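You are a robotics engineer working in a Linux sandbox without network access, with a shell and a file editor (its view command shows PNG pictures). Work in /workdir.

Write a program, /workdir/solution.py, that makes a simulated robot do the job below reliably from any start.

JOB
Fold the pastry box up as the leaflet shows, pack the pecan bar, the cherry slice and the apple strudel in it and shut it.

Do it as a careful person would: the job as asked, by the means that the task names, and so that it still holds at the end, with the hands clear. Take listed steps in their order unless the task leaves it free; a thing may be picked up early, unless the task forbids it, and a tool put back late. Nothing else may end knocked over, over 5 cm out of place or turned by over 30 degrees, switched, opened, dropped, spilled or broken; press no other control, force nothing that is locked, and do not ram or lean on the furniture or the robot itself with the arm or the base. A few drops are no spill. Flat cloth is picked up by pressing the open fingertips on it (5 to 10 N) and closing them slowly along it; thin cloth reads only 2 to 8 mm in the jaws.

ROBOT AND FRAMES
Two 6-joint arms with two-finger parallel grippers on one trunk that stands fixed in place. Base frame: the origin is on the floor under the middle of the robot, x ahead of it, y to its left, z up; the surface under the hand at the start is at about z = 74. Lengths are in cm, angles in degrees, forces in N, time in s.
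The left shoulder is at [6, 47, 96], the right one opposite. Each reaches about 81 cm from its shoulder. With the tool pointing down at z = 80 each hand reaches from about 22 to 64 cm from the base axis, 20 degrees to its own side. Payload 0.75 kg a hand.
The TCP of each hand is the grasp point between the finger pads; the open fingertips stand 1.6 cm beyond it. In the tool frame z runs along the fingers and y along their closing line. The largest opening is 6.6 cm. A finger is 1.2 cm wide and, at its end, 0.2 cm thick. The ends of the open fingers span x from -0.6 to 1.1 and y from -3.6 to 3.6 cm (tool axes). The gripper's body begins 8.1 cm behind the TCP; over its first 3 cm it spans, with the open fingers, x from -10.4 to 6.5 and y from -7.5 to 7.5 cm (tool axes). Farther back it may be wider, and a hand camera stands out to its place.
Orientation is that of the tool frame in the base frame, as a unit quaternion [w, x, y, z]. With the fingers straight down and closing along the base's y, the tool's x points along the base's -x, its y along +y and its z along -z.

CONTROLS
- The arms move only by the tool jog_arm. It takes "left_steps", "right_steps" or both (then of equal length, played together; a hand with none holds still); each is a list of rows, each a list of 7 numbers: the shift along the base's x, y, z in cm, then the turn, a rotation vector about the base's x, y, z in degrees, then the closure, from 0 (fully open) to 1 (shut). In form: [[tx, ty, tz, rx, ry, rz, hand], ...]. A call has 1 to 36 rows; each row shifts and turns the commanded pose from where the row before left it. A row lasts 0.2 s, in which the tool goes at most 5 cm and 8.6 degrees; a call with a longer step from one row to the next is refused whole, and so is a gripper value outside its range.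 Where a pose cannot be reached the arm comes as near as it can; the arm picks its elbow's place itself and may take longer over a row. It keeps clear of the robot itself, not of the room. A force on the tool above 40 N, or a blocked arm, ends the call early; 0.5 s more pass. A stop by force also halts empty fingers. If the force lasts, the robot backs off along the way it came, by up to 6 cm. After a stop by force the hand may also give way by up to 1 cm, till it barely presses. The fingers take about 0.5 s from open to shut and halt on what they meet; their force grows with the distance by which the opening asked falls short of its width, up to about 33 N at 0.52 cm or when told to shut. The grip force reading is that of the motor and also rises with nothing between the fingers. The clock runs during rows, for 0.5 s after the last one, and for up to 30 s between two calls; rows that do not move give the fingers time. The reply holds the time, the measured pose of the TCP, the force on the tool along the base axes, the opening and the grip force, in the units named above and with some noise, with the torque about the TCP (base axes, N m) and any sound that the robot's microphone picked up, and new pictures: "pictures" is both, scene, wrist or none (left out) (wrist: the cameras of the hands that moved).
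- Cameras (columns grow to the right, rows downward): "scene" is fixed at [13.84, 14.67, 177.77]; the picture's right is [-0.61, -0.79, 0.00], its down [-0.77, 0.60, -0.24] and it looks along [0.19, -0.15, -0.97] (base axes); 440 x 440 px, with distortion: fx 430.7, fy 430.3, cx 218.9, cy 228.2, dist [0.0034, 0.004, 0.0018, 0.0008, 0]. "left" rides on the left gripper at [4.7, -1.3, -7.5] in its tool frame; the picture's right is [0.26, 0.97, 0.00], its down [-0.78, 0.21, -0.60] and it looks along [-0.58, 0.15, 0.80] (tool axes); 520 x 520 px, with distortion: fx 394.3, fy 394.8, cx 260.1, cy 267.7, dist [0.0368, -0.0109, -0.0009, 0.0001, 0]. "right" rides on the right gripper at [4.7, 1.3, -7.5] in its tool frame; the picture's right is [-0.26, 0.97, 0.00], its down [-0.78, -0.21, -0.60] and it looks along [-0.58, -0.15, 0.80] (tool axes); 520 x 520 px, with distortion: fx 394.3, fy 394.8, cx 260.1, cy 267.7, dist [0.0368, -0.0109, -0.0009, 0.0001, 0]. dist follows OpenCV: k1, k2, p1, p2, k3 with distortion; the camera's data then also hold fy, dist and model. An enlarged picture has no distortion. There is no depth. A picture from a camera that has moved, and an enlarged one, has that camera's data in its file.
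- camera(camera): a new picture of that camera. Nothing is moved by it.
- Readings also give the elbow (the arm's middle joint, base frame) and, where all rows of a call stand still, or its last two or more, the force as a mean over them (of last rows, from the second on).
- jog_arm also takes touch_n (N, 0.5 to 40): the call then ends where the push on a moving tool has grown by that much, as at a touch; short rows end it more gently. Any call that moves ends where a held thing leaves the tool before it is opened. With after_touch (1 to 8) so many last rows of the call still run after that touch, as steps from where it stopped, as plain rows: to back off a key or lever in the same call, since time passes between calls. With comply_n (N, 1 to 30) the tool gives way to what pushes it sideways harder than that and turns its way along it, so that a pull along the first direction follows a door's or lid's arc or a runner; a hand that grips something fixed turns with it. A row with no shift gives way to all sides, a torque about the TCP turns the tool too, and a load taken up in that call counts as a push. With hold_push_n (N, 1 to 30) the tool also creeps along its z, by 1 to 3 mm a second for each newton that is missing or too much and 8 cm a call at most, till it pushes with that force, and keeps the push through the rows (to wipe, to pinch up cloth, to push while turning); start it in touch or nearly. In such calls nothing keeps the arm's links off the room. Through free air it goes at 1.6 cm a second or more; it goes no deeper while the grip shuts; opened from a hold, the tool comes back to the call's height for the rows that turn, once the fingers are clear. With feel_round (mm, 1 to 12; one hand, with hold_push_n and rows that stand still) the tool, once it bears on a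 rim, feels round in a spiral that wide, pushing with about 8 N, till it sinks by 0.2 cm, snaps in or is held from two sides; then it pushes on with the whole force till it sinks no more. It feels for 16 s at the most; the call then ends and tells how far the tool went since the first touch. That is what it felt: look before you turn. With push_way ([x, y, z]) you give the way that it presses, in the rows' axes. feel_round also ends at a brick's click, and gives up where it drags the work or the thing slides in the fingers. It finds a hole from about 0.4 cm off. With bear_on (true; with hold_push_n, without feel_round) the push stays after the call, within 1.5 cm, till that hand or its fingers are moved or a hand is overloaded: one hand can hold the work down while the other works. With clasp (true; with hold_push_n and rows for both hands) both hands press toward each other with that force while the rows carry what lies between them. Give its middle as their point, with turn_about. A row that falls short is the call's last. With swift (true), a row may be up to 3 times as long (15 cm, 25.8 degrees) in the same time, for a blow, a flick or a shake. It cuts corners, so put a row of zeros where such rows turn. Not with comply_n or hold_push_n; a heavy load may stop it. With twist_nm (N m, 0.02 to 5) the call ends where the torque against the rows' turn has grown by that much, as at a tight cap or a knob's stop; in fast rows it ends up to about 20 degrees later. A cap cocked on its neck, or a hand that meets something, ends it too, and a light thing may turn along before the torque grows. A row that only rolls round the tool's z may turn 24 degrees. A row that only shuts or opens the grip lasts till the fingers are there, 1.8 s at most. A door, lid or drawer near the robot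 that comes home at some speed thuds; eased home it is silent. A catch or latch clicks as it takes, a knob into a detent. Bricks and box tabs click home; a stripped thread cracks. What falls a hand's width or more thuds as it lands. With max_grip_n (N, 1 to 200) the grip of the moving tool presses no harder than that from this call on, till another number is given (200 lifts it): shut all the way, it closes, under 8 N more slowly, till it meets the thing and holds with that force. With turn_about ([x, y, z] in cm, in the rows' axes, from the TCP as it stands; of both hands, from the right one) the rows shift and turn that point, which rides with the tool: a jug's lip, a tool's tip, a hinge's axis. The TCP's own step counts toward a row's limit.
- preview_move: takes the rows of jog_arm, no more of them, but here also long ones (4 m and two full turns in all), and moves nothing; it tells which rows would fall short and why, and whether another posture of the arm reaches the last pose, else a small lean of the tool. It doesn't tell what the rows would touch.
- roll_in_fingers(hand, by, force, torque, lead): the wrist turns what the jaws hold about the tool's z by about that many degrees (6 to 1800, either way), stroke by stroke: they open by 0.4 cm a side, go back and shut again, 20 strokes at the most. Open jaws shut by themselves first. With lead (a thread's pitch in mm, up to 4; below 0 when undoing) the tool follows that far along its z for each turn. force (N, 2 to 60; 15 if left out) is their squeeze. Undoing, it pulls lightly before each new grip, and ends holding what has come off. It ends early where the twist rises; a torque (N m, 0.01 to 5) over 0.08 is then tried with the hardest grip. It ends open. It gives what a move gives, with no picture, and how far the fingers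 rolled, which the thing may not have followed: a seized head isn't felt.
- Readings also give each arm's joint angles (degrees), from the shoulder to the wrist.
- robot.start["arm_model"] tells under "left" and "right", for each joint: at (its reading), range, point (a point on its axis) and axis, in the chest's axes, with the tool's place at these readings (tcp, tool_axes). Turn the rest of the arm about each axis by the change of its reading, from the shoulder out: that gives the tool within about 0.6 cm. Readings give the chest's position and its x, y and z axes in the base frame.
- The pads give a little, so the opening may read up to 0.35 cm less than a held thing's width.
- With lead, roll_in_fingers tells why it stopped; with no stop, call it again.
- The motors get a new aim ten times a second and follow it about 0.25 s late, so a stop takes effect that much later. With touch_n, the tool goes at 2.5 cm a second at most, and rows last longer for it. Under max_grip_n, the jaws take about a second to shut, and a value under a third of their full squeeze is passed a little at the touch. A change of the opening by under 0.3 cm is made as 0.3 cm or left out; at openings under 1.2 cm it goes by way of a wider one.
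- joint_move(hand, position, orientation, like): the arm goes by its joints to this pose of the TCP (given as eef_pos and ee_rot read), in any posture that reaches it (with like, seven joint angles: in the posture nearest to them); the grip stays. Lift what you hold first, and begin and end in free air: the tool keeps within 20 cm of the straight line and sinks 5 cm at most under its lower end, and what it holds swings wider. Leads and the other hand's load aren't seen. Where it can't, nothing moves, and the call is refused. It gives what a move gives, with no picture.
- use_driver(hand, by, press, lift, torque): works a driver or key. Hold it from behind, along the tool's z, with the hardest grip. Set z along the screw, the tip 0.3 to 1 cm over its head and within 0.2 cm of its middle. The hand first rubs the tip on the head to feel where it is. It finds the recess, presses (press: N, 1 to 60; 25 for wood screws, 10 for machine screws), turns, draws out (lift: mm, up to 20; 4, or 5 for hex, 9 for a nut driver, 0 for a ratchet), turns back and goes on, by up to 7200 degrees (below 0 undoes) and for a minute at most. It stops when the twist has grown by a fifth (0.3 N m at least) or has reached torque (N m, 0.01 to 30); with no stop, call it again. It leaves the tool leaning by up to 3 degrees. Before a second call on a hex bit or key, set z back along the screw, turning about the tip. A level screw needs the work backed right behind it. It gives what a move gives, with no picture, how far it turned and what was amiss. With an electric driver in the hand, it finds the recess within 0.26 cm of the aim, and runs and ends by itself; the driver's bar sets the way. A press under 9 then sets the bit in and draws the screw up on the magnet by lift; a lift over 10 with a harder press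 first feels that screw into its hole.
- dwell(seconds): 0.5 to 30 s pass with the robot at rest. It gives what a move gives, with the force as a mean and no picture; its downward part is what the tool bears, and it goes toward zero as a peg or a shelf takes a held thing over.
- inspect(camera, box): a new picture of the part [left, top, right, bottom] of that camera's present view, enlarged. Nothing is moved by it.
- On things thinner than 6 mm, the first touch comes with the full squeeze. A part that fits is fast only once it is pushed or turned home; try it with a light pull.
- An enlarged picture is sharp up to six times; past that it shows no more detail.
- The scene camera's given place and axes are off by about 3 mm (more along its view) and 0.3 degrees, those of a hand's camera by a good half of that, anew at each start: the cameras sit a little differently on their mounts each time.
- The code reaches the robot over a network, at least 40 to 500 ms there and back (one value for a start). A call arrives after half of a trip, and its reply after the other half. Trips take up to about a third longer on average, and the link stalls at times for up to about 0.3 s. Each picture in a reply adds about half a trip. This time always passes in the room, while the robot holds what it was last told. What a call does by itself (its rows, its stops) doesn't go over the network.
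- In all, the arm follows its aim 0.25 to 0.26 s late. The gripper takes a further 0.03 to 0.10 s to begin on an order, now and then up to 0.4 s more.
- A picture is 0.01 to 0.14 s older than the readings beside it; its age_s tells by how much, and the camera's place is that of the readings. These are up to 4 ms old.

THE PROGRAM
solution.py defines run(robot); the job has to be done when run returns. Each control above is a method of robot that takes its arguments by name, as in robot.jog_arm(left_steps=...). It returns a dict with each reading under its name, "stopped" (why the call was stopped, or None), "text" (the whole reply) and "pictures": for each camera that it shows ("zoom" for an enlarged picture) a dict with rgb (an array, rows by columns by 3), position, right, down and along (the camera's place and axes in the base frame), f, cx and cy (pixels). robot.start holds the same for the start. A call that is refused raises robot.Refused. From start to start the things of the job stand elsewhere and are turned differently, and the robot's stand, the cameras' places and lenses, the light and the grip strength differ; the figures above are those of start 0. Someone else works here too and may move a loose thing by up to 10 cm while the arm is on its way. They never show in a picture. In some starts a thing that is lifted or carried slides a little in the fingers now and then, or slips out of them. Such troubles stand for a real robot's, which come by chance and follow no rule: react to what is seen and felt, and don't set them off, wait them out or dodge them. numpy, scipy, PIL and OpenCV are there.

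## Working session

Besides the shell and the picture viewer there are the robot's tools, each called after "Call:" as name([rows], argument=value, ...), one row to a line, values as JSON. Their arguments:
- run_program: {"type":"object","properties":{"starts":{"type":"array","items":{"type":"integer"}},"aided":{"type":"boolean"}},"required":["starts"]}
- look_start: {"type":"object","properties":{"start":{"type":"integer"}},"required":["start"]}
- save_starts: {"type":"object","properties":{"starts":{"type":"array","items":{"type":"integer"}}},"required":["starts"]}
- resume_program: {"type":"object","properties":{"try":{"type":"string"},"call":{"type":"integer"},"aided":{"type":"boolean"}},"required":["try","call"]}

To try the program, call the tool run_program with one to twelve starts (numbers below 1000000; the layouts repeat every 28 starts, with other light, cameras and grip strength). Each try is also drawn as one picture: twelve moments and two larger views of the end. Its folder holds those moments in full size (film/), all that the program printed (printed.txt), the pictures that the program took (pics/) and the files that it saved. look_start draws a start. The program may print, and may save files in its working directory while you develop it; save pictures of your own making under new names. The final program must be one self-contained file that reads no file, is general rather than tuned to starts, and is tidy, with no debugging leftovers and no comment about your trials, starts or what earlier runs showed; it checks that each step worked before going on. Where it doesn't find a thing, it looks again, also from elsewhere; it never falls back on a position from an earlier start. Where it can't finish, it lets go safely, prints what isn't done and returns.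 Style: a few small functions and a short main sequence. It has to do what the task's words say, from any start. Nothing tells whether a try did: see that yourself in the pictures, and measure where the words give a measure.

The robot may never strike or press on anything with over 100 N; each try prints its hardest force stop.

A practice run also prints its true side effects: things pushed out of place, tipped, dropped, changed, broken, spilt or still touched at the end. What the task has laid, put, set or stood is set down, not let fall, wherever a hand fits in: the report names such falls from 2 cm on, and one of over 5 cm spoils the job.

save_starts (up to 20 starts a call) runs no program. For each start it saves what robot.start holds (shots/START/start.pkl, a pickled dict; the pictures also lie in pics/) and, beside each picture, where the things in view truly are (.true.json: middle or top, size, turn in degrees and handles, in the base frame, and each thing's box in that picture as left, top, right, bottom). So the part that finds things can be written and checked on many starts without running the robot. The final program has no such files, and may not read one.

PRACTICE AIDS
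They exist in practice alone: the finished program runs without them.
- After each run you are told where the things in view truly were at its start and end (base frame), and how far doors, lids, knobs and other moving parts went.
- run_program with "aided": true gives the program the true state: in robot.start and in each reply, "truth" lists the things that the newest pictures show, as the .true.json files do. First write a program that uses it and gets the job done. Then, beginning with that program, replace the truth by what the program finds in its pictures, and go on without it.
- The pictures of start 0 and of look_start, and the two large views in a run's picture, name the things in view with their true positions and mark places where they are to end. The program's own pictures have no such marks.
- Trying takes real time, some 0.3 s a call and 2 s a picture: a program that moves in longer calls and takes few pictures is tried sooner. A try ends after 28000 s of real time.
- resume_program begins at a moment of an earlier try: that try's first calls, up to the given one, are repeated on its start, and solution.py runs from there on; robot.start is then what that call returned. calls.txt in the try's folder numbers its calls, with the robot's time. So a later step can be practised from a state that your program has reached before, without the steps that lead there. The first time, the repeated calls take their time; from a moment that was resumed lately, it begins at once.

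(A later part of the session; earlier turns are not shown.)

```bash
cd /workdir/dev; ls -la . src; cat src/10_geo.py src/30_arm.py
```

```text
.:
total 104
drwxr-xr-x 3 agent agent  4096 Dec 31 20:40 .
drwxr-xr-x 8 agent agent  4096 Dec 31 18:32 ..
-rwxr-xr-x 1 agent agent   565 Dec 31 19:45 b.sh
-rw-r--r-- 1 agent agent   688 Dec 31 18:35 e1.py
-rw-r--r-- 1 agent agent  1056 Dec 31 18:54 e2.py
-rw-r--r-- 1 agent agent   671 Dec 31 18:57 e3.py
-rw-r--r-- 1 agent agent  1038 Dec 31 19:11 e4.py
-rw-r--r-- 1 agent agent   936 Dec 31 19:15 e5.py
-rw-r--r-- 1 agent agent  1018 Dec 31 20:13 k.py
-rw-r--r-- 1 agent agent  2893 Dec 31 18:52 kin.py
-rwxr-xr-x 1 agent agent   334 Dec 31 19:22 l.sh
-rwxr-xr-x 1 agent agent   239 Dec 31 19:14 last.sh
-rw-r--r-- 1 agent agent  3708 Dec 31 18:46 lib0.py
-rw-r--r-- 1 agent agent   528 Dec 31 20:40 m1.py
-rwxr-xr-x 1 agent agent    88 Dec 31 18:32 mk.sh
-rw-r--r-- 1 agent agent   452 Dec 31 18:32 mont.py
-rw-r--r-- 1 agent agent   777 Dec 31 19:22 off.py
-rw-r--r-- 1 agent agent   532 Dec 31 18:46 res.py
-rw-r--r-- 1 agent agent   447 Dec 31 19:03 resume.py
drwxr-xr-x 2 agent agent  4096 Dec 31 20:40 src
-rw-r--r-- 1 agent agent  1009 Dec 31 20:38 t.py
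-rw-r--r-- 1 agent agent  2594 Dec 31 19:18 tools.py
-rw-r--r-- 1 agent agent 15076 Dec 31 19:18 vis.py

src:
total 68
drwxr-xr-x 2 agent agent  4096 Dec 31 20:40 .
drwxr-xr-x 3 agent agent  4096 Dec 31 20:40 ..
-rw-r--r-- 1 agent agent  3746 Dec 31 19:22 10_geo.py
-rw-r--r-- 1 agent agent 15866 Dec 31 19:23 20_vis.py
-rw-r--r-- 1 agent agent  9982 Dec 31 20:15 30_arm.py
-rw-r--r-- 1 agent agent  5349 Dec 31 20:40 40_fold.py
-rw-r--r-- 1 agent agent  5003 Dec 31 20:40 50_crease.py
-rw-r--r-- 1 agent agent  3536 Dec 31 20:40 60_walls.py
-rw-r--r-- 1 agent agent  4526 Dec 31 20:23 90_dev.py
"""Folds the pastry box, packs the three pastries in it and shuts it.

Lengths are in cm and angles in degrees. The box's own frame has its origin under the middle of
the base, X across the box, Y toward the lid and Z up.
"""
import cv2
import numpy as np
from scipy.spatial.transform import Rotation
import pickle, copy, time, traceback  #dev
np.set_printoptions(precision=2, suppress=True, linewidth=200)  #dev
LOG = open('log.txt', 'w')  #dev
def log(*a): print(*a, file=LOG, flush=True)  #dev

TABLE = 74.0
UP = np.array([0.0, 0.0, 1.0])


class Trouble(Exception):
    """A step did not work."""


# ---------------------------------------------------------------- geometry and the arms' joints
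def rv(v):
    angle = np.linalg.norm(v) * np.pi / 180
    if angle < 1e-12:
        return np.eye(3)
    x, y, z = unit(v)
    cross = np.array([[0, -z, y], [z, 0, -x], [-y, x, 0]])
    return np.eye(3) + np.sin(angle) * cross + (1 - np.cos(angle)) * cross @ cross


def rvec(R):
    return Rotation.from_matrix(R).as_rotvec(degrees=True)


def Rx(a):
    return rv([a, 0, 0])


def Ry(a):
    return rv([0, a, 0])


def Rz(a):
    return rv([0, 0, a])


def sind(a):
    return np.sin(np.radians(a))


def cosd(a):
    return np.cos(np.radians(a))


def atand(y, x):
    return np.degrees(np.arctan2(y, x))


def unit(v):
    return np.asarray(v, float) / np.linalg.norm(v)


def frame(z, y):
    """The tool's axes with the fingers along z and the closing line as near to y as can be."""
    z = unit(z)
    y = unit(y - z * (z @ y))
    return np.column_stack([np.cross(y, z), y, z])


SHOULDER = {'left': np.array([6, 47, 96.0]), 'right': np.array([6, -47, 96.0])}
SENSE = {'left': np.array([-1, 1, 1, -1, 1, -1]), 'right': np.ones(6)}
UPPER_ARM, CRANK, FOREARM, WRIST = np.hypot(30, 6), atand(6, 30), 30.0, 20.0
LIMITS = np.array([[-175, 175], [-104, 70], [CRANK + 6, 178], [-175, 175], [4, 126], [-175, 175]])


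def chain(hand, q):
    """Elbow, wrist, TCP and tool axes at these joint angles."""
    q = q * SENSE[hand]
    elbow = SHOULDER[hand] + UPPER_ARM * (Rz(q[0]) @ Ry(q[1] + CRANK))[:, 2]
    forearm = Rz(q[0]) @ Ry(q[1] + q[2])
    wrist = elbow + FOREARM * forearm[:, 2]
    R = forearm @ Rz(q[3]) @ Ry(q[4]) @ Rz(q[5])
    return elbow, wrist, wrist + WRIST * R[:, 2], R


def fk(hand, q):
    return chain(hand, q)[2:]


def ik(hand, p, R):
    """Joint angles for a pose; beyond reach, those of the stretched arm."""
    d = p - WRIST * R[:, 2] - SHOULDER[hand]
    bend = np.degrees(np.arccos(np.clip((d @ d - UPPER_ARM ** 2 - FOREARM ** 2) / (2 * UPPER_ARM * FOREARM), -1, 1)))
    lean = atand(np.hypot(d[0], d[1]), d[2]) - atand(FOREARM * sind(bend), UPPER_ARM + FOREARM * cosd(bend))
    swing = atand(d[1], d[0])
    W = (Rz(swing) @ Ry(lean + bend)).T @ R
    return SENSE[hand] * [swing, lean - CRANK, bend + CRANK, atand(W[1, 2], W[0, 2]),
                          atand(np.hypot(W[0, 2], W[1, 2]), W[2, 2]), atand(W[2, 1], -W[2, 0])]


def leeway(q):
    """Degrees to the nearest joint limit; below 0 the pose is out of reach."""
    return min((q - LIMITS[:, 0]).min(), (LIMITS[:, 1] - q).min())


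def jacobian(hand, q):
    """Turn and shift of the tool for one degree of each joint."""
    p, R = fk(hand, q)
    moved = [fk(hand, q + 0.01 * e) for e in np.eye(6)]
    return 100 * np.array([[*rvec(R2 @ R.T), *(p2 - p)] for p2, R2 in moved]).T


def fingertip(side=0, opening=0.0):
    """The inner edge of a fingertip (side 1 or -1), or the point between both, in the tool frame."""
    return np.array([0.42, side * opening / 2, 1.6])


def put(point, place, R):
    """The pose, with axes R, that has the given point of the tool at the given place."""
    return np.asarray(place, float) - R @ point, R


# ---------------------------------------------------------------- the arms
OPEN = 6.6
FRICTION = np.array([0.08, 0.68, 0.38, 0.15, 0.2, 0.15])
GIVE = np.array([0.7, 0.19, 0.19, 0.9, 0.13, 2.0])


class Arm:
    """Moves one hand in true poses: makes up for its joints' offsets, sag and friction."""

    def __init__(self, cell, hand):
        self.cell, self.hand = cell, hand
        self.errors = np.zeros(12)
        self.way, self.trim = np.zeros(6), np.zeros(6)
        self.grip, self.load = 0.0, np.zeros(3)
        self.forget_aim()

    def read(self, name):
        return np.array(self.cell.reply[f'{self.hand}_{name}'], float)

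    def read_pose(self):
        return self.read('eef_pos'), Rotation.from_quat(np.roll(self.read('ee_rot'), -1)).as_matrix()

    def read_joints(self):
        return ik(self.hand, *self.read_pose())

    def forget_aim(self):
        self.sent, self.q, self.load = self.read_pose(), self.read_joints(), np.zeros(3)

    def true(self, q):
        p, R = fk(self.hand, q + self.errors[:6])
        return p + self.errors[6:9], R

    def pose(self):
        return self.true(self.read_joints())

    def goal(self):
        return self.true(self.q)

    def joints(self, p, R):
        return ik(self.hand, p - self.errors[6:9], R) - self.errors[:6]

    def leeway(self, *poses):
        return min(leeway(self.joints(p, R)) for p, R in poses)

    def aim(self, q):
        """The pose to ask for so that the joints come to rest at q, pushing with the load."""
        self.way = np.clip(self.way + (q - self.q) / 0.2, -1, 1)
        self.q = q
        elbow, _, tcp, _ = chain(self.hand, q)
        sag = np.zeros(6)
        sag[1:3] = -0.023 * np.hypot(*(tcp - SHOULDER[self.hand])[:2]), -0.012 * np.hypot(*(tcp - elbow)[:2])
        push = GIVE * (self.load @ jacobian(self.hand, q)[3:]) * 1.8 / np.pi if self.load.any() else 0
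        return fk(self.hand, np.clip(q + sag + push + FRICTION * self.way + self.trim, *LIMITS.T))

    def row(self, q):
        p, R = self.aim(q)
        row = [*(p - self.sent[0]), *rvec(R @ self.sent[1].T), self.grip]
        self.sent = p, R
        return [float(x) for x in row]

    def follow(self, poses, step=3.0, turn=6.0, rest=0, **options):
        """Straight through the poses; a pose may have a new opening as its third entry."""
        path, (p, R), grip = [], self.goal(), self.grip
        for pose in poses:
            shift, spin = pose[0] - p, rvec(pose[1] @ R.T)
            new_grip = float(np.clip(1 - pose[2] / OPEN, 0, 1)) if len(pose) > 2 else grip
            n = int(max(np.linalg.norm(shift) / step, np.linalg.norm(spin) / turn)) + 1
            path += [(self.joints(p + t * shift, rv(t * spin) @ R), grip + t * (new_grip - grip))
                     for t in np.arange(1, n + 1) / n]
            p, R, grip = pose[0], pose[1], new_grip
        return self.play(path + path[-1:] * rest, **options)

    def play(self, path, load=None, **options):
        """Runs (joints, grip) pairs while the load goes to a new one. Tells whether the arm got through."""
        if min(leeway(q) for q, _ in path) < -1:
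            raise Trouble(f'the {self.hand} hand cannot reach')
        loads = np.linspace(self.load, self.load if load is None else load, len(path) + 1)[1:]
        for start in range(0, len(path), 36):
            rows = []
            for (q, self.grip), self.load in zip(path[start:start + 36], loads[start:]):
                rows.append(self.row(q))
            reply = self.cell.call('jog_arm', **{self.hand + '_steps': rows}, pictures='none', **options)
            self.cell.trace(self)  #dev
            if reply['stopped'] or 'out of reach' in reply['text']:
                self.forget_aim()
                return False
        return True

    def move(self, p, R, **options):
        return self.follow([(p, R)], **options)

    def swing(self, p, R):
        """A long way through free air, the wrist going round the way that its joints allow."""
        start, end = self.q, self.joints(p, R)
        p0 = self.goal()[0]
        n = int(max(np.linalg.norm(p - p0) / 3.2, np.abs(end - start)[[0, 3, 4, 5]].sum() / 7)) + 1
        path = []
        for t in np.arange(1, n + 1) / n:
            q = start + t * (end - start)
            straight = self.joints(p0 + t * (p - p0), self.true(q)[1])
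            path.append((straight if leeway(straight) > 0 else q, self.grip))
        return self.play(path)

    def settle(self, within=0.15, tries=3):
        """Takes out what the hand is still off its goal, in free air."""
        for _ in range(tries):
            (p, R), (p0, R0) = self.pose(), self.goal()
            if np.linalg.norm(p - p0) < within and np.linalg.norm(rvec(R @ R0.T)) < 4 * within:
                break
            miss = self.q - self.read_joints()
            wrong = np.abs(miss) > 0.06
            self.trim = np.clip(self.trim + np.where(miss * self.way > 0.5 * np.abs(miss), miss, 0.4 * miss) * wrong, -1.5, 1.5)
            self.way = np.where(wrong, np.sign(miss), self.way)
            self.play([(self.q, self.grip)])

    def set_opening(self, opening, rest=2, **options):
        self.grip = float(np.clip(1 - opening / OPEN, 0, 1))
        return self.play([(self.q, self.grip)] * (1 + rest), **options)

    def push(self, load):
        """Stays where it is and pushes with this force."""
        return self.play([(self.q, self.grip)] * (1 + int(np.linalg.norm(load - self.load) / 4)), load=load)

    def wake(self):
        """Gives the arm a first aim that is known exactly."""
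        p, R = self.aim(self.q)
        self.cell.call('joint_move', hand=self.hand, position=p.tolist(),
                       orientation=np.roll(Rotation.from_matrix(R).as_quat(), 1).tolist())
        self.sent = p, R

    def view(self):
        """A new picture from this hand's camera, placed where the camera truly is."""
        picture = self.cell.call('camera', camera=self.hand)['pictures'][self.hand]
        return self.placed(picture)

    def placed(self, picture):
        (p0, R0), (p, R) = self.read_pose(), self.pose()
        eye = p + R @ (R0.T @ (picture['position'] - p0) + self.errors[9:])
        axes = R @ R0.T @ np.column_stack([picture['right'], picture['down'], picture['along']])
        return View(picture, eye, axes, (p, R), self.read('opening'))


class Cell:
    """The robot, and one estimate (a Kalman filter) of both arms' errors and the box's state."""
    ERRORS = {'left': slice(0, 12), 'right': slice(12, 24)}
    BOX = 24

    def __init__(self, robot):
        self.robot, self.reply = robot, robot.start
        self.calls, self.truth, self.verbose, self.shots = 0, {}, 0, []  #dev
        self.take_truth()  #dev
        self.left, self.right = Arm(self, 'left'), Arm(self, 'right')
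        self.box = Box([40, 12, TABLE], np.eye(3))
        arm = [1, 0.6, 0.6, 2.8, 2.5, 2.8, 0.6, 0.4, 0.3, 0.15, 0.15, 0.15]
        self.cov = np.diag(np.array(arm * 2 + [9, 9, 25] + [0.1] * len(CREASES)) ** 2)

    def call(self, name, **arguments):
        reply = getattr(self.robot, name)(**arguments)
        self.reply = {**self.reply, **reply}
        self.calls += 1; self.take_truth(); self.snap()  #dev
        return reply

    def doubt(self, shift=0.0, turn=0.0, **creases):
        """Notes that the box may have been moved, and its creases bent, by about so much."""
        spread = [shift, shift, turn] + [creases.get(name.replace(' ', '_'), 0) for name in CREASES]
        self.cov[self.BOX:, self.BOX:] += np.diag(np.square(spread))

    def expect(self, name, angle, spread):
        """Notes where a crease should be now."""
        i = self.BOX + 3 + CREASES.index(name)
        self.cov[i] = self.cov[:, i] = 0
        self.box.angles[name], self.cov[i, i] = angle, spread ** 2

    def spread(self, name):
        return np.sqrt(self.cov.diagonal()[self.BOX + 3 + CREASES.index(name)])

    def look(self, arm, view=None, reach=0, turn=0):
        """Fits the box to a picture from the hand's camera. Tells whether it was found there.

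        With reach and turn it is sought that far from where it was thought to be."""
        view = view or arm.view()
        p, R = arm.pose()
        cov, found = self.cov.copy(), []
        if reach:
            place = slice(self.BOX, self.BOX + 3)
            cov[place] = cov[:, place] = 0
            cov[place, place] = np.diag(np.square([2.5, 2.5, 6]))
        for box in candidates(view, self.box, reach, turn) if reach else [self.box]:
            A = np.zeros((6 + len(CREASES), len(cov)))
            A[:6, self.ERRORS[arm.hand]] = -np.hstack(
                [jacobian(arm.hand, arm.read_joints()), np.eye(6)[:, 3:], np.vstack([0 * R, R])])
            A[3:5, self.BOX:self.BOX + 2] = np.eye(2)
            A[:6, self.BOX + 2] = [*UP, *np.cross(UP, p - box.p) * np.pi / 180]
            A[6:, self.BOX + 3:] = np.eye(len(CREASES))
            prior = A @ cov @ A.T + np.diag(np.square([0.25] * 3 + [0.06] * 3 + [0.3] * len(CREASES)))
            found.append((*fit(view, box, p, prior), box, A, prior))
        score, step, posterior, quality, box, A, prior = max(found, key=lambda f: f[0])
        self.shot(view, box.stepped(step, p), quality)  #dev
        if quality < 0.45:
            log('   look FAILED', round(quality, 2), view.scores)  #dev
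            return False
        self.box, self.cov = box, cov
        gain = self.cov @ A.T @ np.linalg.inv(prior)
        change = gain @ step
        self.cov = self.cov - gain @ (prior - posterior) @ gain.T
        for other in (self.left, self.right):
            other.errors += change[self.ERRORS[other.hand]]
        x, y, yaw, *angles = change[self.BOX:]
        self.box = self.box.stepped(np.array([0, 0, yaw, x, y, 0, *angles]), self.box.p)
        self.compare(f'look{len(self.shots) - 1} q={quality:.2f} {round(score)} {view.scores} step {step[:6].round(1)}')  #dev
        return True

    def at(self, *xyz):
        return self.box.point(xyz)
```

```bash
cd /workdir/dev; cat src/20_vis.py
```

```text
# ---------------------------------------------------------------- the box and how it is seen
THICK = 0.3


def symmetric(half):
    return half + [(-x, y) for x, y in half[::-1]]


def box_panels():
    """name: (parent, point on its crease, crease axis, outline), all on the flat blank."""
    tab = [(2.9, -18.4), (3.1, -18.7), (6.15, -18.7), (6.35, -18.4)]
    panels = {
        'base': (None, (0, 0), (1, 0), symmetric([(8.4, -8.9), (8.4, 8.9)])),
        'front': ('base', (0, -8.9), (-1, 0), symmetric([(8.55, -13.4), (8.55, -8.9)])),
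        'top': ('front', (0, -13.4), (-1, 0), symmetric([(8.15, -14.1), (8.15, -13.4)])),
        'inner': ('top', (0, -14.1), (-1, 0), symmetric(tab + [(7.85, -18.4), (8.1, -14.1)])),
        'back': ('base', (0, 8.9), (1, 0), symmetric([(8.4, 8.9), (8.4, 13.4)])),
        'lid': ('back', (0, 13.4), (1, 0), symmetric([(7.95, 13.4), (7.95, 30.2)])),
        'flap': ('lid', (0, 30.2), (1, 0), symmetric([(7.5, 30.2), (6.3, 33.9)]))}
    wing = [(7.95, 14.05), (8.7, 14.2), (9.9, 14.8), (10.85, 15.7), (11.45, 16.85), (11.65, 18.1),
            (11.65, 28.1), (7.95, 29.5)]
    for s, name in ((-1, 'left'), (1, 'right')):
        def flip(points):
            return [(s * x, y) for x, y in points][::s]
        panels[name] = ('base', (s * 8.4, 0), (0, -s),
                        flip([(8.4, -8.6), (12.9, -8.6), (12.9, 8.6), (8.4, 8.6)]))
        panels[name + ' front ear'] = (name, (0, -8.6), (-1, 0), flip(
            [(8.73, -14.4), (11.72, -14.4), (12.72, -12.4), (12.72, -8.6), (8.73, -8.6)]))
        panels[name + ' back ear'] = (name, (0, 8.6), (1, 0), flip(
            [(8.73, 8.6), (12.72, 8.6), (12.72, 11.8), (11.72, 13.8), (8.73, 13.8)]))
        panels[name + ' wing'] = ('lid', (s * 7.95, 0), (0, -s), flip(wing))
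    return panels


PANELS = box_panels()
NAMES = list(PANELS)
CREASES = NAMES[1:]
SLOTS = [[(x0, -8.45), (x0, -8.0), (x1, -8.0), (x1, -8.45)] for x0, x1 in ((-6.45, -2.8), (2.8, 6.45))]


def chart_cells(points):
    return (np.asarray(points)[..., :2] + (14, 20)) * 40


def draw_chart():
    chart = np.full((2240, 1120), 255, np.uint8)
    for i, name in enumerate(NAMES):
        cv2.fillPoly(chart, [np.int32(chart_cells(PANELS[name][3]))], i)
    return chart


CHART = draw_chart()


def panel_at(points):
    cell = np.clip(np.nan_to_num(chart_cells(points)), 0, (1119, 2239)).astype(int)
    return CHART[cell[..., 1], cell[..., 0]]


def rim_samples(step=0.25):
    """Points along all rims: panel, place, outward normal, panel on the other side (or 255)."""
    rows = []
    for i, outline in [(i, PANELS[n][3]) for i, n in enumerate(NAMES)] + [(0, s) for s in SLOTS]:
        outline = np.array(outline, float)
        for a, b in zip(outline, np.roll(outline, -1, 0)):
            n = max(1, int(np.linalg.norm(b - a) / step))
            out = unit([b[1] - a[1], a[0] - b[0]])
            for t in (np.arange(n) + 0.5) / n:
                p = a + t * (b - a)
                other = panel_at(p + 0.08 * out)
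                rows.append([i, *p, *out, 255 if other == i else other])
    rows = np.array(rows)
    return rows[:, 0].astype(int), rows[:, 1:3], rows[:, 3:5], rows[:, 5].astype(int)


RIM_PANEL, RIM_POINT, RIM_OUT, RIM_OTHER = rim_samples()


def descends(name, ancestor):
    return name is not None and (name == ancestor or descends(PANELS[name][0], ancestor))


class Box:
    """Pose of the box and the angles of its creases."""

    def __init__(self, p, R, angles=None):
        self.p, self.R = np.array(p, float), np.array(R, float)
        self.angles = dict(angles or {n: 0.0 for n in NAMES})

    def copy(self):
        return Box(self.p, self.R, self.angles)

    def frames(self):
        """name: (rotation, shift) that takes a point of the flat blank to where it is now."""
        out = {}
        for name, (parent, point, axis, _) in PANELS.items():
            R, p = out[parent] if parent else (self.R, self.p)
            turn, pivot = rv(np.array([*axis, 0]) * self.angles[name]), np.array([*point, THICK / 2])
            out[name] = (R @ turn, p + R @ (pivot - turn @ pivot))
        return out

    def point(self, xyz, name='base'):
        R, p = self.frames()[name]
        return np.asarray(xyz, float) @ R.T + p

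    def stepped(self, step, centre):
        """Moved by step: turn about centre (3), shift (3), then each crease."""
        turn = rv(step[:3])
        box = Box(centre + turn @ (self.p - centre) + step[3:6], turn @ self.R, self.angles)
        for name, change in zip(CREASES, step[6:]):
            box.angles[name] += change
        return box

    def edges(self, eye):
        """The edges seen from eye: points, directions, weights, panels."""
        frames = self.frames()
        R = np.array([frames[n][0] for n in NAMES])
        p = np.array([frames[n][1] for n in NAMES])
        local_eye = np.einsum('kji,kj->ki', R, eye - p)
        view = local_eye[RIM_PANEL]
        rim_seen = ((view[:, :2] - RIM_POINT) * RIM_OUT).sum(1) > 0
        bend = np.array([self.angles[n] for n in NAMES])[np.maximum(RIM_PANEL, RIM_OTHER % 255)]
        crease = RIM_OTHER != 255
        points, weights, index = [], [], []
        for z, face_seen in ((THICK, view[:, 2] > THICK), (0.0, view[:, 2] < 0)):
            weight = np.where(face_seen != rim_seen, 1.0, 0.5 * face_seen)
            weight = np.where(crease, 0.4 * face_seen * (bend > 30), weight)
            inset = crease * (z / 2) * np.tan(np.radians(np.clip(bend, 0, 110) / 2))
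            keep = np.flatnonzero(weight > 0)
            points.append(np.column_stack([RIM_POINT - inset[:, None] * RIM_OUT, np.full(len(bend), z)])[keep])
            weights.append(weight[keep])
            index.append(keep)
        points, weights, index = map(np.concatenate, (points, weights, index))
        panel = RIM_PANEL[index]
        along = np.column_stack([-RIM_OUT[index, 1], RIM_OUT[index, 0], 0 * index])
        points = np.einsum('nij,nj->ni', R[panel], points) + p[panel]
        along = np.einsum('nij,nj->ni', R[panel], along)
        seen = np.ones(len(points), bool)
        for k in range(len(NAMES)):
            local = (points - p[k]) @ R[k]
            face = THICK if local_eye[k, 2] > THICK / 2 else 0.0
            t = (face - local[:, 2]) / (local_eye[k, 2] - local[:, 2] + 1e-9)
            hit = local + t[:, None] * (local_eye[k] - local)
            seen &= ~((t > 0.004) & (t < 1) & (panel_at(hit) == k) & (panel != k))
        return points[seen], along[seen], weights[seen], panel[seen]

    def motions(self, points, panel, centre):
        """How the points move with each entry of a step."""
        rad, frames = np.pi / 180, self.frames()
        columns = [rad * np.cross(e, points - centre) for e in np.eye(3)]
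        columns += [np.tile(e, (len(points), 1)) for e in np.eye(3)]
        for name in CREASES:
            _, point, axis, _ = PANELS[name]
            R, p = frames[name]
            carried = np.array([descends(n, name) for n in NAMES])[panel]
            columns.append(rad * carried[:, None] * np.cross(R @ [*axis, 0], points - R @ [*point, THICK / 2] - p))
        return np.stack(columns, -1)


def finger_corners(side, opening):
    return np.array([(x, side * (opening / 2 + y), z) for z, xs, ys in
                     ((1.6, (-0.07, 0.9), (0, 0.2)), (-8.1, (-2.1, 2.9), (0.0, 4.3))) for x in xs for y in ys])


class View:
    """An undistorted picture with its camera, and maps of how edge-like each pixel is."""
    TURNS = 12

    def __init__(self, picture, eye, axes, hand_pose=None, opening=None):
        self.eye, self.axes = eye, axes
        self.f = np.array([picture['f'], picture.get('fy', picture['f'])])
        self.c = np.array([picture['cx'], picture['cy']])
        K = np.array([[self.f[0], 0, self.c[0]], [0, self.f[1], self.c[1]], [0, 0, 1]])
        dist = np.array(picture.get('dist', np.zeros(5)), float)
        self.rgb = cv2.undistort(np.ascontiguousarray(picture['rgb'], np.uint8), K, dist)
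        self.size = np.array(self.rgb.shape[1::-1])
        self.clear = np.zeros(self.rgb.shape[:2], np.uint8)
        self.clear[8:-8, 6:-6] = 1
        if hand_pose is not None:
            self.hide_fingers(hand_pose, opening)
        self.tensor = self.edge_tensor()
        self.maps = {}

    def pixels(self, points):
        q = (np.asarray(points, float) - self.eye) @ self.axes
        return q[..., :2] / np.maximum(q[..., 2:], 0.3) * self.f + self.c

    def hide_fingers(self, pose, opening):
        mask = np.zeros_like(self.clear)
        for side in (-1, 1):
            corners = finger_corners(side, opening)
            corners[4:] = corners[:4] + 0.8 * (corners[4:] - corners[:4])
            cv2.fillConvexPoly(mask, cv2.convexHull(np.int32(self.pixels(corners @ pose[1].T + pose[0]))), 1)
        self.clear[cv2.dilate(mask, np.ones((23, 23))) > 0] = 0

    def edge_tensor(self):
        log = np.log(cv2.GaussianBlur(np.float32(self.rgb), (0, 0), 0.9) + 12)
        r, g, b = cv2.split(log)
        xx = yy = xy = 0
        for channel in ((r + g + b) / 3, 3.5 * (r - g), 1.5 * (g - b)):
            dx, dy = (cv2.Sobel(channel, cv2.CV_32F, i, 1 - i, scale=1 / 8) for i in (1, 0))
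            xx, yy, xy = xx + dx * dx, yy + dy * dy, xy + dx * dy
        return np.dstack([xx - yy, 2 * xy, xx + yy]) * self.clear[..., None]

    def edge_maps(self, blur):
        """For each direction of an edge's normal, how near each pixel is to such an edge (0 to 1)."""
        if blur not in self.maps:
            shrink = max(1, blur // 2)
            maps = []
            for a in np.arange(self.TURNS) * 2 * np.pi / self.TURNS:
                m = self.tensor @ np.float32([np.cos(a), np.sin(a), -0.4]) / 0.6
                m = np.maximum(m, 0) / (self.tensor[..., 2] + 0.035 ** 2)
                m = cv2.dilate(cv2.blur(m, (3, 3)), np.ones((shrink + 1 - shrink % 2,) * 2))[::shrink, ::shrink]
                maps.append(cv2.GaussianBlur(m, (0, 0), 0.6 * blur / shrink))
            maps = np.array(maps)
            maps[:, [0, -1]] = maps[:, :, [0, -1]] = 0
            self.maps[blur] = maps, shrink
        return self.maps[blur]

    def linearised(self, box, centre, margin=0):
        """Pixels of the box's edges, their normals, weights and how they move with a step."""
        points, along, weight, panel = box.edges(self.eye)
        uv = self.pixels(points)
        keep = ((points - self.eye) @ self.axes[:, 2] > 2) & (uv > -margin).all(1) & (uv < self.size + margin).all(1)
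        if not margin:
            cell = np.clip(uv, 0, self.size - 1).astype(int)
            keep &= self.clear[cell[:, 1], cell[:, 0]] > 0
        points, along, weight, panel, uv = (a[keep] for a in (points, along, weight, panel, uv))
        q = (points - self.eye) @ self.axes
        project = (self.axes.T[None, :2] - (q[:, :2] / q[:, 2:])[..., None] * self.axes[:, 2]) \
            * (self.f / q[:, 2:])[..., None]
        tangent = np.einsum('nij,nj->ni', project, along)
        length = np.linalg.norm(tangent, axis=1) + 1e-9
        normal = np.column_stack([-tangent[:, 1], tangent[:, 0]]) / length[:, None]
        return uv, normal, weight * np.sqrt(length / 25), project @ box.motions(points, panel, centre), panel


def search(view, box, centre, prior, blurs, rng):
    """The step, drawn from ever narrower clouds, that lays the box's edges best on the picture's."""
    mean, cov, stiffness = np.zeros(len(prior)), prior, np.linalg.inv(prior)
    for blur in blurs:
        uv, normal, weight, moves, _ = view.linearised(box.stepped(mean, centre), centre, 4 * blur)
        if len(uv) < 10:
            break
        pick = rng.permutation(len(uv))[:260]
        weight = weight[pick] * len(uv) / len(pick)
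        maps, shrink = view.edge_maps(blur)
        turn = np.round(atand(normal[pick, 1], normal[pick, 0]) / 180 * View.TURNS).astype(int) % View.TURNS
        base, flat = mean, np.float32(moves[pick].transpose(2, 1, 0).reshape(len(mean), -1))
        for count in (2500, 800, 800):
            steps = rng.multivariate_normal(mean, cov, count, method='cholesky')
            cell = ((np.float32(steps - base) @ flat).reshape(count, 2, -1) + np.float32(uv[pick].T)) / shrink + 0.5
            u, v = (np.clip(cell[:, i], 0, maps.shape[2 - i] - 1).astype(np.int32) for i in (0, 1))
            score = maps[turn, v, u] @ weight - 0.7 * ((steps @ stiffness) * steps).sum(1)
            best = steps[np.argsort(-score)[:40]]
            mean, cov = best.mean(0), 0.9 * np.cov(best.T) + 0.25 * cov
    return mean


def polish(view, box, centre, prior, step):
    """Least squares on the nearest edges: the step, its covariance, and the points' support and weight."""
    stiffness = np.linalg.inv(prior)
    for reach in (7, 5, 4, 3, 3):
        uv, normal, weight, moves, panel = view.linearised(box.stepped(step, centre), centre)
        if len(uv) < 10:
            return step, prior, 0 * weight, weight, panel
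        offsets = np.arange(-reach, reach + 0.1, 0.5)
        at = np.float32(uv[:, None] + offsets[:, None] * normal[:, None])
        tensor = cv2.remap(view.tensor, at[..., 0], at[..., 1], cv2.INTER_LINEAR)
        nx, ny = normal.T
        power = np.einsum('nkc,cn->nk', tensor, [nx * nx - ny * ny, 2 * nx * ny, 0 * nx - 0.4]).clip(0) / 0.6
        peak = np.zeros_like(power, bool)
        peak[:, 1:-1] = (power[:, 1:-1] >= power[:, :-2]) & (power[:, 1:-1] > power[:, 2:])
        strength = peak * power / (tensor[..., 2] + 0.025 ** 2) * np.exp(-2 * (offsets / reach) ** 2)
        miss, support = offsets[strength.argmax(1)], strength.max(1)
        J, w = np.einsum('ni,nip->np', normal, moves), 0.1 * weight * support
        H = (J.T * w) @ J + stiffness
        step = step + np.linalg.solve(H, J.T @ (w * miss) - stiffness @ step)
    return step, np.linalg.inv(H), support, weight, panel


def fit(view, box, centre, prior, tries=3):
    """A score, the step from this box to the one in the picture, its covariance, and the share of edges found."""
    rng, found = np.random.default_rng(0), []
    for attempt in range(tries + 1):
        step = np.zeros(len(prior))
        if attempt:
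            step = search(view, box, centre, prior, (16, 8, 4, 2)[(attempt - 1) % 3:], rng)
        step, cov, support, weight, panel = polish(view, box, centre, prior, step)
        score = (support - 0.1) @ weight - 0.7 * step @ np.linalg.solve(prior, step)
        found.append((score, step, cov, support @ weight / (weight.sum() + 10)))
    view.scores = [round(f[0]) for f in found]  #dev
    return max(found, key=lambda f: f[0])


def candidates(view, box, reach, turn, count=6):
    """The likeliest places of the box within reach and turn of the given one."""
    maps, shrink = view.edge_maps(16)
    maps = maps - 0.8 * maps.mean(0)
    ticks = np.arange(-reach, reach + 0.1, 1.2)
    shifts = np.array([(x, y, 0) for x in ticks for y in ticks])
    found = []
    for yaw in np.arange(-turn, turn + 0.1, 4):
        turned = Box(box.p, Rz(yaw) @ box.R, box.angles)
        points, along, weight, _ = (a[::7] for a in turned.edges(view.eye))
        uv = view.pixels(points + shifts[:, None])
        tangent = view.pixels(points + 0.1 * along + shifts[:, None]) - uv
        way = np.round(atand(tangent[..., 0], -tangent[..., 1]) / 180 * View.TURNS).astype(int) % View.TURNS
        u, v = (np.clip(uv[..., i] / shrink + 0.5, 0, maps.shape[2 - i] - 1).astype(int) for i in (0, 1))
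        score = maps[way, v, u] @ weight
        found += [(score[i], yaw, shifts[i]) for i in np.argsort(-score)[:12]]
    best = []
    for _, yaw, shift in sorted(found, key=lambda f: -f[0]):
        if len(best) < count and all(np.linalg.norm(shift - s) + abs(yaw - y) / 3 > 4 for y, s in best):
            best.append((yaw, shift))
    return [Box(box.p + shift, Rz(yaw) @ box.R, box.angles) for yaw, shift in best]
```

```bash
cd /workdir/dev; cat src/40_fold.py src/50_crease.py
```

```text
# ---------------------------------------------------------------- looking and travelling
SAFE = TABLE + 14
AHEAD, LEFT = np.eye(3)[:2]


def travel(arm, p, R, height=SAFE):
    """Up, across and down to the pose."""
    p0, R0 = arm.goal()
    if p0[2] < height - 1:
        arm.move(np.array([*p0[:2], height]), R0)
    arm.swing(np.array([*p[:2], max(p[2], height)]), R)
    if p[2] < height:
        arm.move(p, R)


def homeward(arm, point):
    return unit((SHOULDER[arm.hand] - point) * [1, 1, 0])


def leaning(arm, point, closing, toward, tilt):
    """Tool axes: leaning by tilt toward a direction, the hand's flat side facing its shoulder."""
    R = frame(-UP * cosd(tilt) - toward * sind(tilt), closing)
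    return R if np.cross(R[:, 1], -UP) @ homeward(arm, point) > 0 else R @ Rz(180)


def posture(arm, points, closing, toward=None, least=0):
    """The most upright tool axes with which the fingertips reach all the points with ease."""
    toward = homeward(arm, points[0]) if toward is None else toward
    for tilt in range(least, 54, 2):
        R = leaning(arm, points[0], closing, toward, tilt)
        if arm.leeway(*[put(fingertip(), p, R) for p in points]) > 20:
            return R
    raise Trouble(f'the {arm.hand} hand cannot reach')


def overlook(point, heading, distance, lean=15):
    """A pose from which the hand's camera, turned toward heading, has the point in its clear middle."""
    R = Rz(heading) @ Ry(lean) @ frame(-UP, LEFT)
    return put(np.array([4.7, 0, -7.5]) + distance * unit([-0.45, 0, 0.89]), point, R)


def survey(arm, point, distance=30, veer=0):
    """Takes the open hand to where its camera has a good view of the point."""
    heading = atand(*-homeward(arm, point)[1::-1]) + veer
    lean = next((a for a in range(15, -30, -3) if arm.leeway(overlook(point, heading, distance, a)) > 15), -30)
    p, R = overlook(point, heading, distance, lean)
    travel(arm, p + UP * max(0, TABLE + 11 - p[2]), R)
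    if arm.read('opening') < OPEN - 0.4:
        arm.set_opening(OPEN)


def find_blank(cell):
    arm = cell.left
    for place, heading in (((40, 20), -10), ((38, 22), -60), ((45, 10), 20)):
        travel(arm, *overlook([*place, TABLE], heading, 42))
        if cell.look(arm, reach=22, turn=60):
            return
    raise Trouble('the box blank was not found')


def locate(cell, arm):
    """Updates the box from where the hand is. If it is not where it was, seeks it; then tells False."""
    cell.doubt(0.1, 0.2)
    if cell.look(arm):
        return True
    for veer in (0, -35, 35):
        survey(arm, cell.at(0, 3, 0), 38, veer)
        if cell.look(arm, reach=13, turn=32):
            return False
    raise Trouble('the box was lost from sight')


def inspect(cell, arm, x, y, distance=28, veer=0):
    """Looks at this part of the box."""
    for _ in range(3):
        survey(arm, cell.at(x, y, 2), distance, veer)
        if locate(cell, arm):
            return
    raise Trouble('the box cannot be made out')


def park(arm):
    s = 1 if arm.hand == 'left' else -1
    travel(arm, np.array([30.0, 34 * s, 102]), leaning(arm, np.array([30.0, 34 * s, 0]), LEFT, AHEAD, 0))


# ---------------------------------------------------------------- moving and holding the box
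def press_on(arm, point, R, force):
    """Sets the shut fingertips on the point and pushes down."""
    travel(arm, *put(fingertip(), point + 8 * UP, R))
    arm.set_opening(0.2, max_grip_n=SQUEEZE)
    arm.move(*put(fingertip(), point + UP, R), step=1.5)
    arm.settle(0.25)
    arm.move(*put(fingertip(), point, R), step=0.4)
    arm.push(-force * UP)


def lift_off(arm, height=9):
    arm.push(np.zeros(3))
    p, R = arm.goal()
    arm.move(p + height * UP, R, step=1.5)


def slide(cell, place):
    """Drags the blank, unturned, with a fingertip."""
    arm, start = cell.left, cell.at(0, 11, THICK)
    shift = (place - cell.box.p) * [1, 1, 0]
    R = posture(arm, [start, start + shift], cell.box.R[:, 0])
    press_on(arm, start, R, 10)
    arm.move(*put(fingertip(), start + shift, R), step=0.8, load=-10 * UP + 4 * unit(shift))
    lift_off(arm)
    cell.box.p += shift
    cell.doubt(1, 4)


def carry(cell, place, yaw=0.0):
    """Takes the box by its left side and slides it to the place, turned by yaw."""
    arm, box = cell.left, cell.box
    grasp = np.array([-8.4, 3, 3.0])
    spot = box.point([-11.2, 3, THICK / 2], 'left')
    end = Rz(yaw) @ grasp + place
    R = posture(arm, [spot, end], box.R[:, 0], box.R[:, 1])
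    turn = Rz(yaw) @ box.R.T
    travel(arm, *put(fingertip(), spot + 8 * UP, R))
    arm.follow([(*put(fingertip(), spot + 3 * UP, R), 4), put(fingertip(), spot, R)], step=1)
    arm.set_opening(0, 3, max_grip_n=15)
    gripped = arm.read('opening') > 0.1
    arm.move(*put(fingertip(), spot + 0.4 * UP, R))
    arm.move(*put(fingertip(), end + 0.3 * UP, turn @ R), step=1, turn=2.5, rest=1)
    arm.set_opening(4)
    lift_off(arm)
    arm.set_opening(OPEN, 0)
    box.p, box.R = np.array(place, float), Rz(yaw)
    cell.doubt(1, 3, left=2)


def hold(cell, arm):
    """Holds the base down from this arm's own end of the box."""
    s = 1 if arm.hand == 'left' else -1
    point = cell.at(0, 6 * s, THICK)
    toward = unit(s * cell.box.R[:, 1] + homeward(arm, point))
    press_on(arm, point, posture(arm, [point], cell.box.R[:, 0], toward, 28), 14)
# ---------------------------------------------------------------- creasing a panel that lies on the table
PRESS, SQUEEZE, ROCK = 20.0, 11.0, 44.0


class Pinch:
    """One fingertip stands on the card inside a crease; the other takes the panel's edge and,
    as the hand rocks inward and shuts, carries it up and over."""

    def __init__(self, cell, name, along, width):
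        self.cell, self.arm, self.name, self.along, self.width = cell, cell.left, name, along, width
        self.side = 1
        self.aim()
        self.side = max((1, -1), key=self.room)

    def aim(self):
        parent, point, axis, _ = PANELS['top' if self.name == 'inner' else self.name]
        box = self.cell.box
        self.angle = angle = box.angles[self.name] + (self.name == 'inner') * box.angles['top']
        self.out = box.R @ np.cross(UP, [*axis, 0])
        self.crease = box.point([*(point + np.abs(axis) * self.along), THICK], parent)
        self.inset = min(OPEN - 0.45 - self.width * cosd(angle) - angle / 150, 0.85 * self.width)
        self.anchor = self.crease - self.inset * self.out

    def room(self, side):
        self.side = side
        return self.arm.leeway(self.pose(0, OPEN), self.pose(0, OPEN, 10), self.pose(ROCK, 2))

    def pose(self, tilt, opening, lift=0.0):
        R = rv(tilt * np.cross(self.out, UP)) @ frame(-UP, self.side * self.out)
        return put(fingertip(-self.side, opening), self.anchor + lift * UP, R)

    def opening_for(self, angle, tilt):
        """The opening at which the outer finger has the panel at this angle."""
        r = np.linspace(0, self.width, 200)
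        u = r * cosd(angle) + THICK / 2 * sind(angle) + self.inset
        z = r * sind(angle) - THICK / 2 * (cosd(angle) + 1)
        across, up = u * cosd(tilt) + z * sind(tilt), z * cosd(tilt) - u * sind(tilt)
        return (across - 0.05 * up)[up >= 0].max(initial=0.4)

    def level(self):
        """The tilt at which the outer fingertip is just off the table."""
        for tilt in np.arange(-1, -7, -0.8):
            self.arm.move(*self.pose(tilt, OPEN), rest=1)
            if self.arm.read('torque') @ np.cross(self.out, UP) > 0:
                break
        return tilt + 0.8

    def planted(self):
        p, R = self.arm.pose()
        return p + R @ fingertip(-self.side, self.arm.read('opening'))

    def fold(self, peak):
        arm, start = self.arm, self.angle
        tilt = 1 if start < 6 else 3
        arm.follow([self.pose(tilt, OPEN, self.width + 0.5), self.pose(tilt, OPEN, 0.8)], step=1.2)
        arm.settle()
        arm.move(*self.pose(tilt, OPEN), step=0.4)
        arm.push(-PRESS * UP)
        if start < 6:
            tilt = self.level()
        first, load = self.planted(), -PRESS * (UP + 0.4 * self.out)
        arm.move(*self.pose(tilt, OPEN), rest=2, load=load)
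        opening = asked = OPEN
        held = False
        for _ in range(24):
            goal = self.opening_for(92 + (peak - 92) * max(tilt, 0) / ROCK, max(tilt, 0))
            blocked = opening > asked + 0.25
            if held and not blocked and start < 25:
                break
            if blocked or opening < goal + 0.2:
                if tilt >= ROCK:
                    break
                tilt = min(ROCK, tilt + 7)
                goal = self.opening_for(92 + (peak - 92) * tilt / ROCK, tilt)
            asked, held = max(goal - 0.1, opening - 0.7), blocked and opening < OPEN - 0.2
            self.anchor = self.anchor - 0.12 * self.out
            NOTE.append(f'a{tilt:.0f} ask{asked:.1f} goal{goal:.1f}')  #dev
            if not arm.follow([(*self.pose(tilt, opening - 0.2), asked)], turn=2, rest=2, max_grip_n=SQUEEZE):
                arm.push(load)
            opening = arm.read('opening')
        arm.grip = 1 - opening / OPEN
        arm.follow([(*self.pose(tilt, OPEN), OPEN)], step=0.3, rest=2, load=-0.6 * PRESS * UP)
        self.cell.box.p += (self.planted() - first) * [1, 1, 0]
        arm.push(np.zeros(3))
        arm.follow([self.pose(tilt, OPEN, self.width + 1), self.pose(0, OPEN, 11)])


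def crease(cell, name, along, width, peak, enough):
    """Folds a panel over, as often as it takes till it stays at enough degrees."""
    arm, best = cell.left, 0
    for _ in range(8):
        angle = cell.box.angles[name] + (name == 'inner') * cell.box.angles['top']
        if angle >= enough:
            return
        pinch = Pinch(cell, name, along, width)
        if np.linalg.norm(arm.goal()[0] - pinch.pose(0, OPEN, 11)[0]) > 4:
            travel(arm, *pinch.pose(0, OPEN, 11))
            if not locate(cell, arm):
                continue
            pinch.aim()
        pinch.fold(peak)
        cell.doubt(0.8, 2.5)
        if name == 'inner':
            cell.expect('top', cell.box.angles['top'] + 8, 6)
            cell.expect('inner', cell.box.angles['inner'] + 8, 6)
        else:
            cell.expect(name, min(angle + 25, 0.56 * peak), 18)
        locate(cell, arm)
    raise Trouble(f'the {name} panel does not stay up')
```

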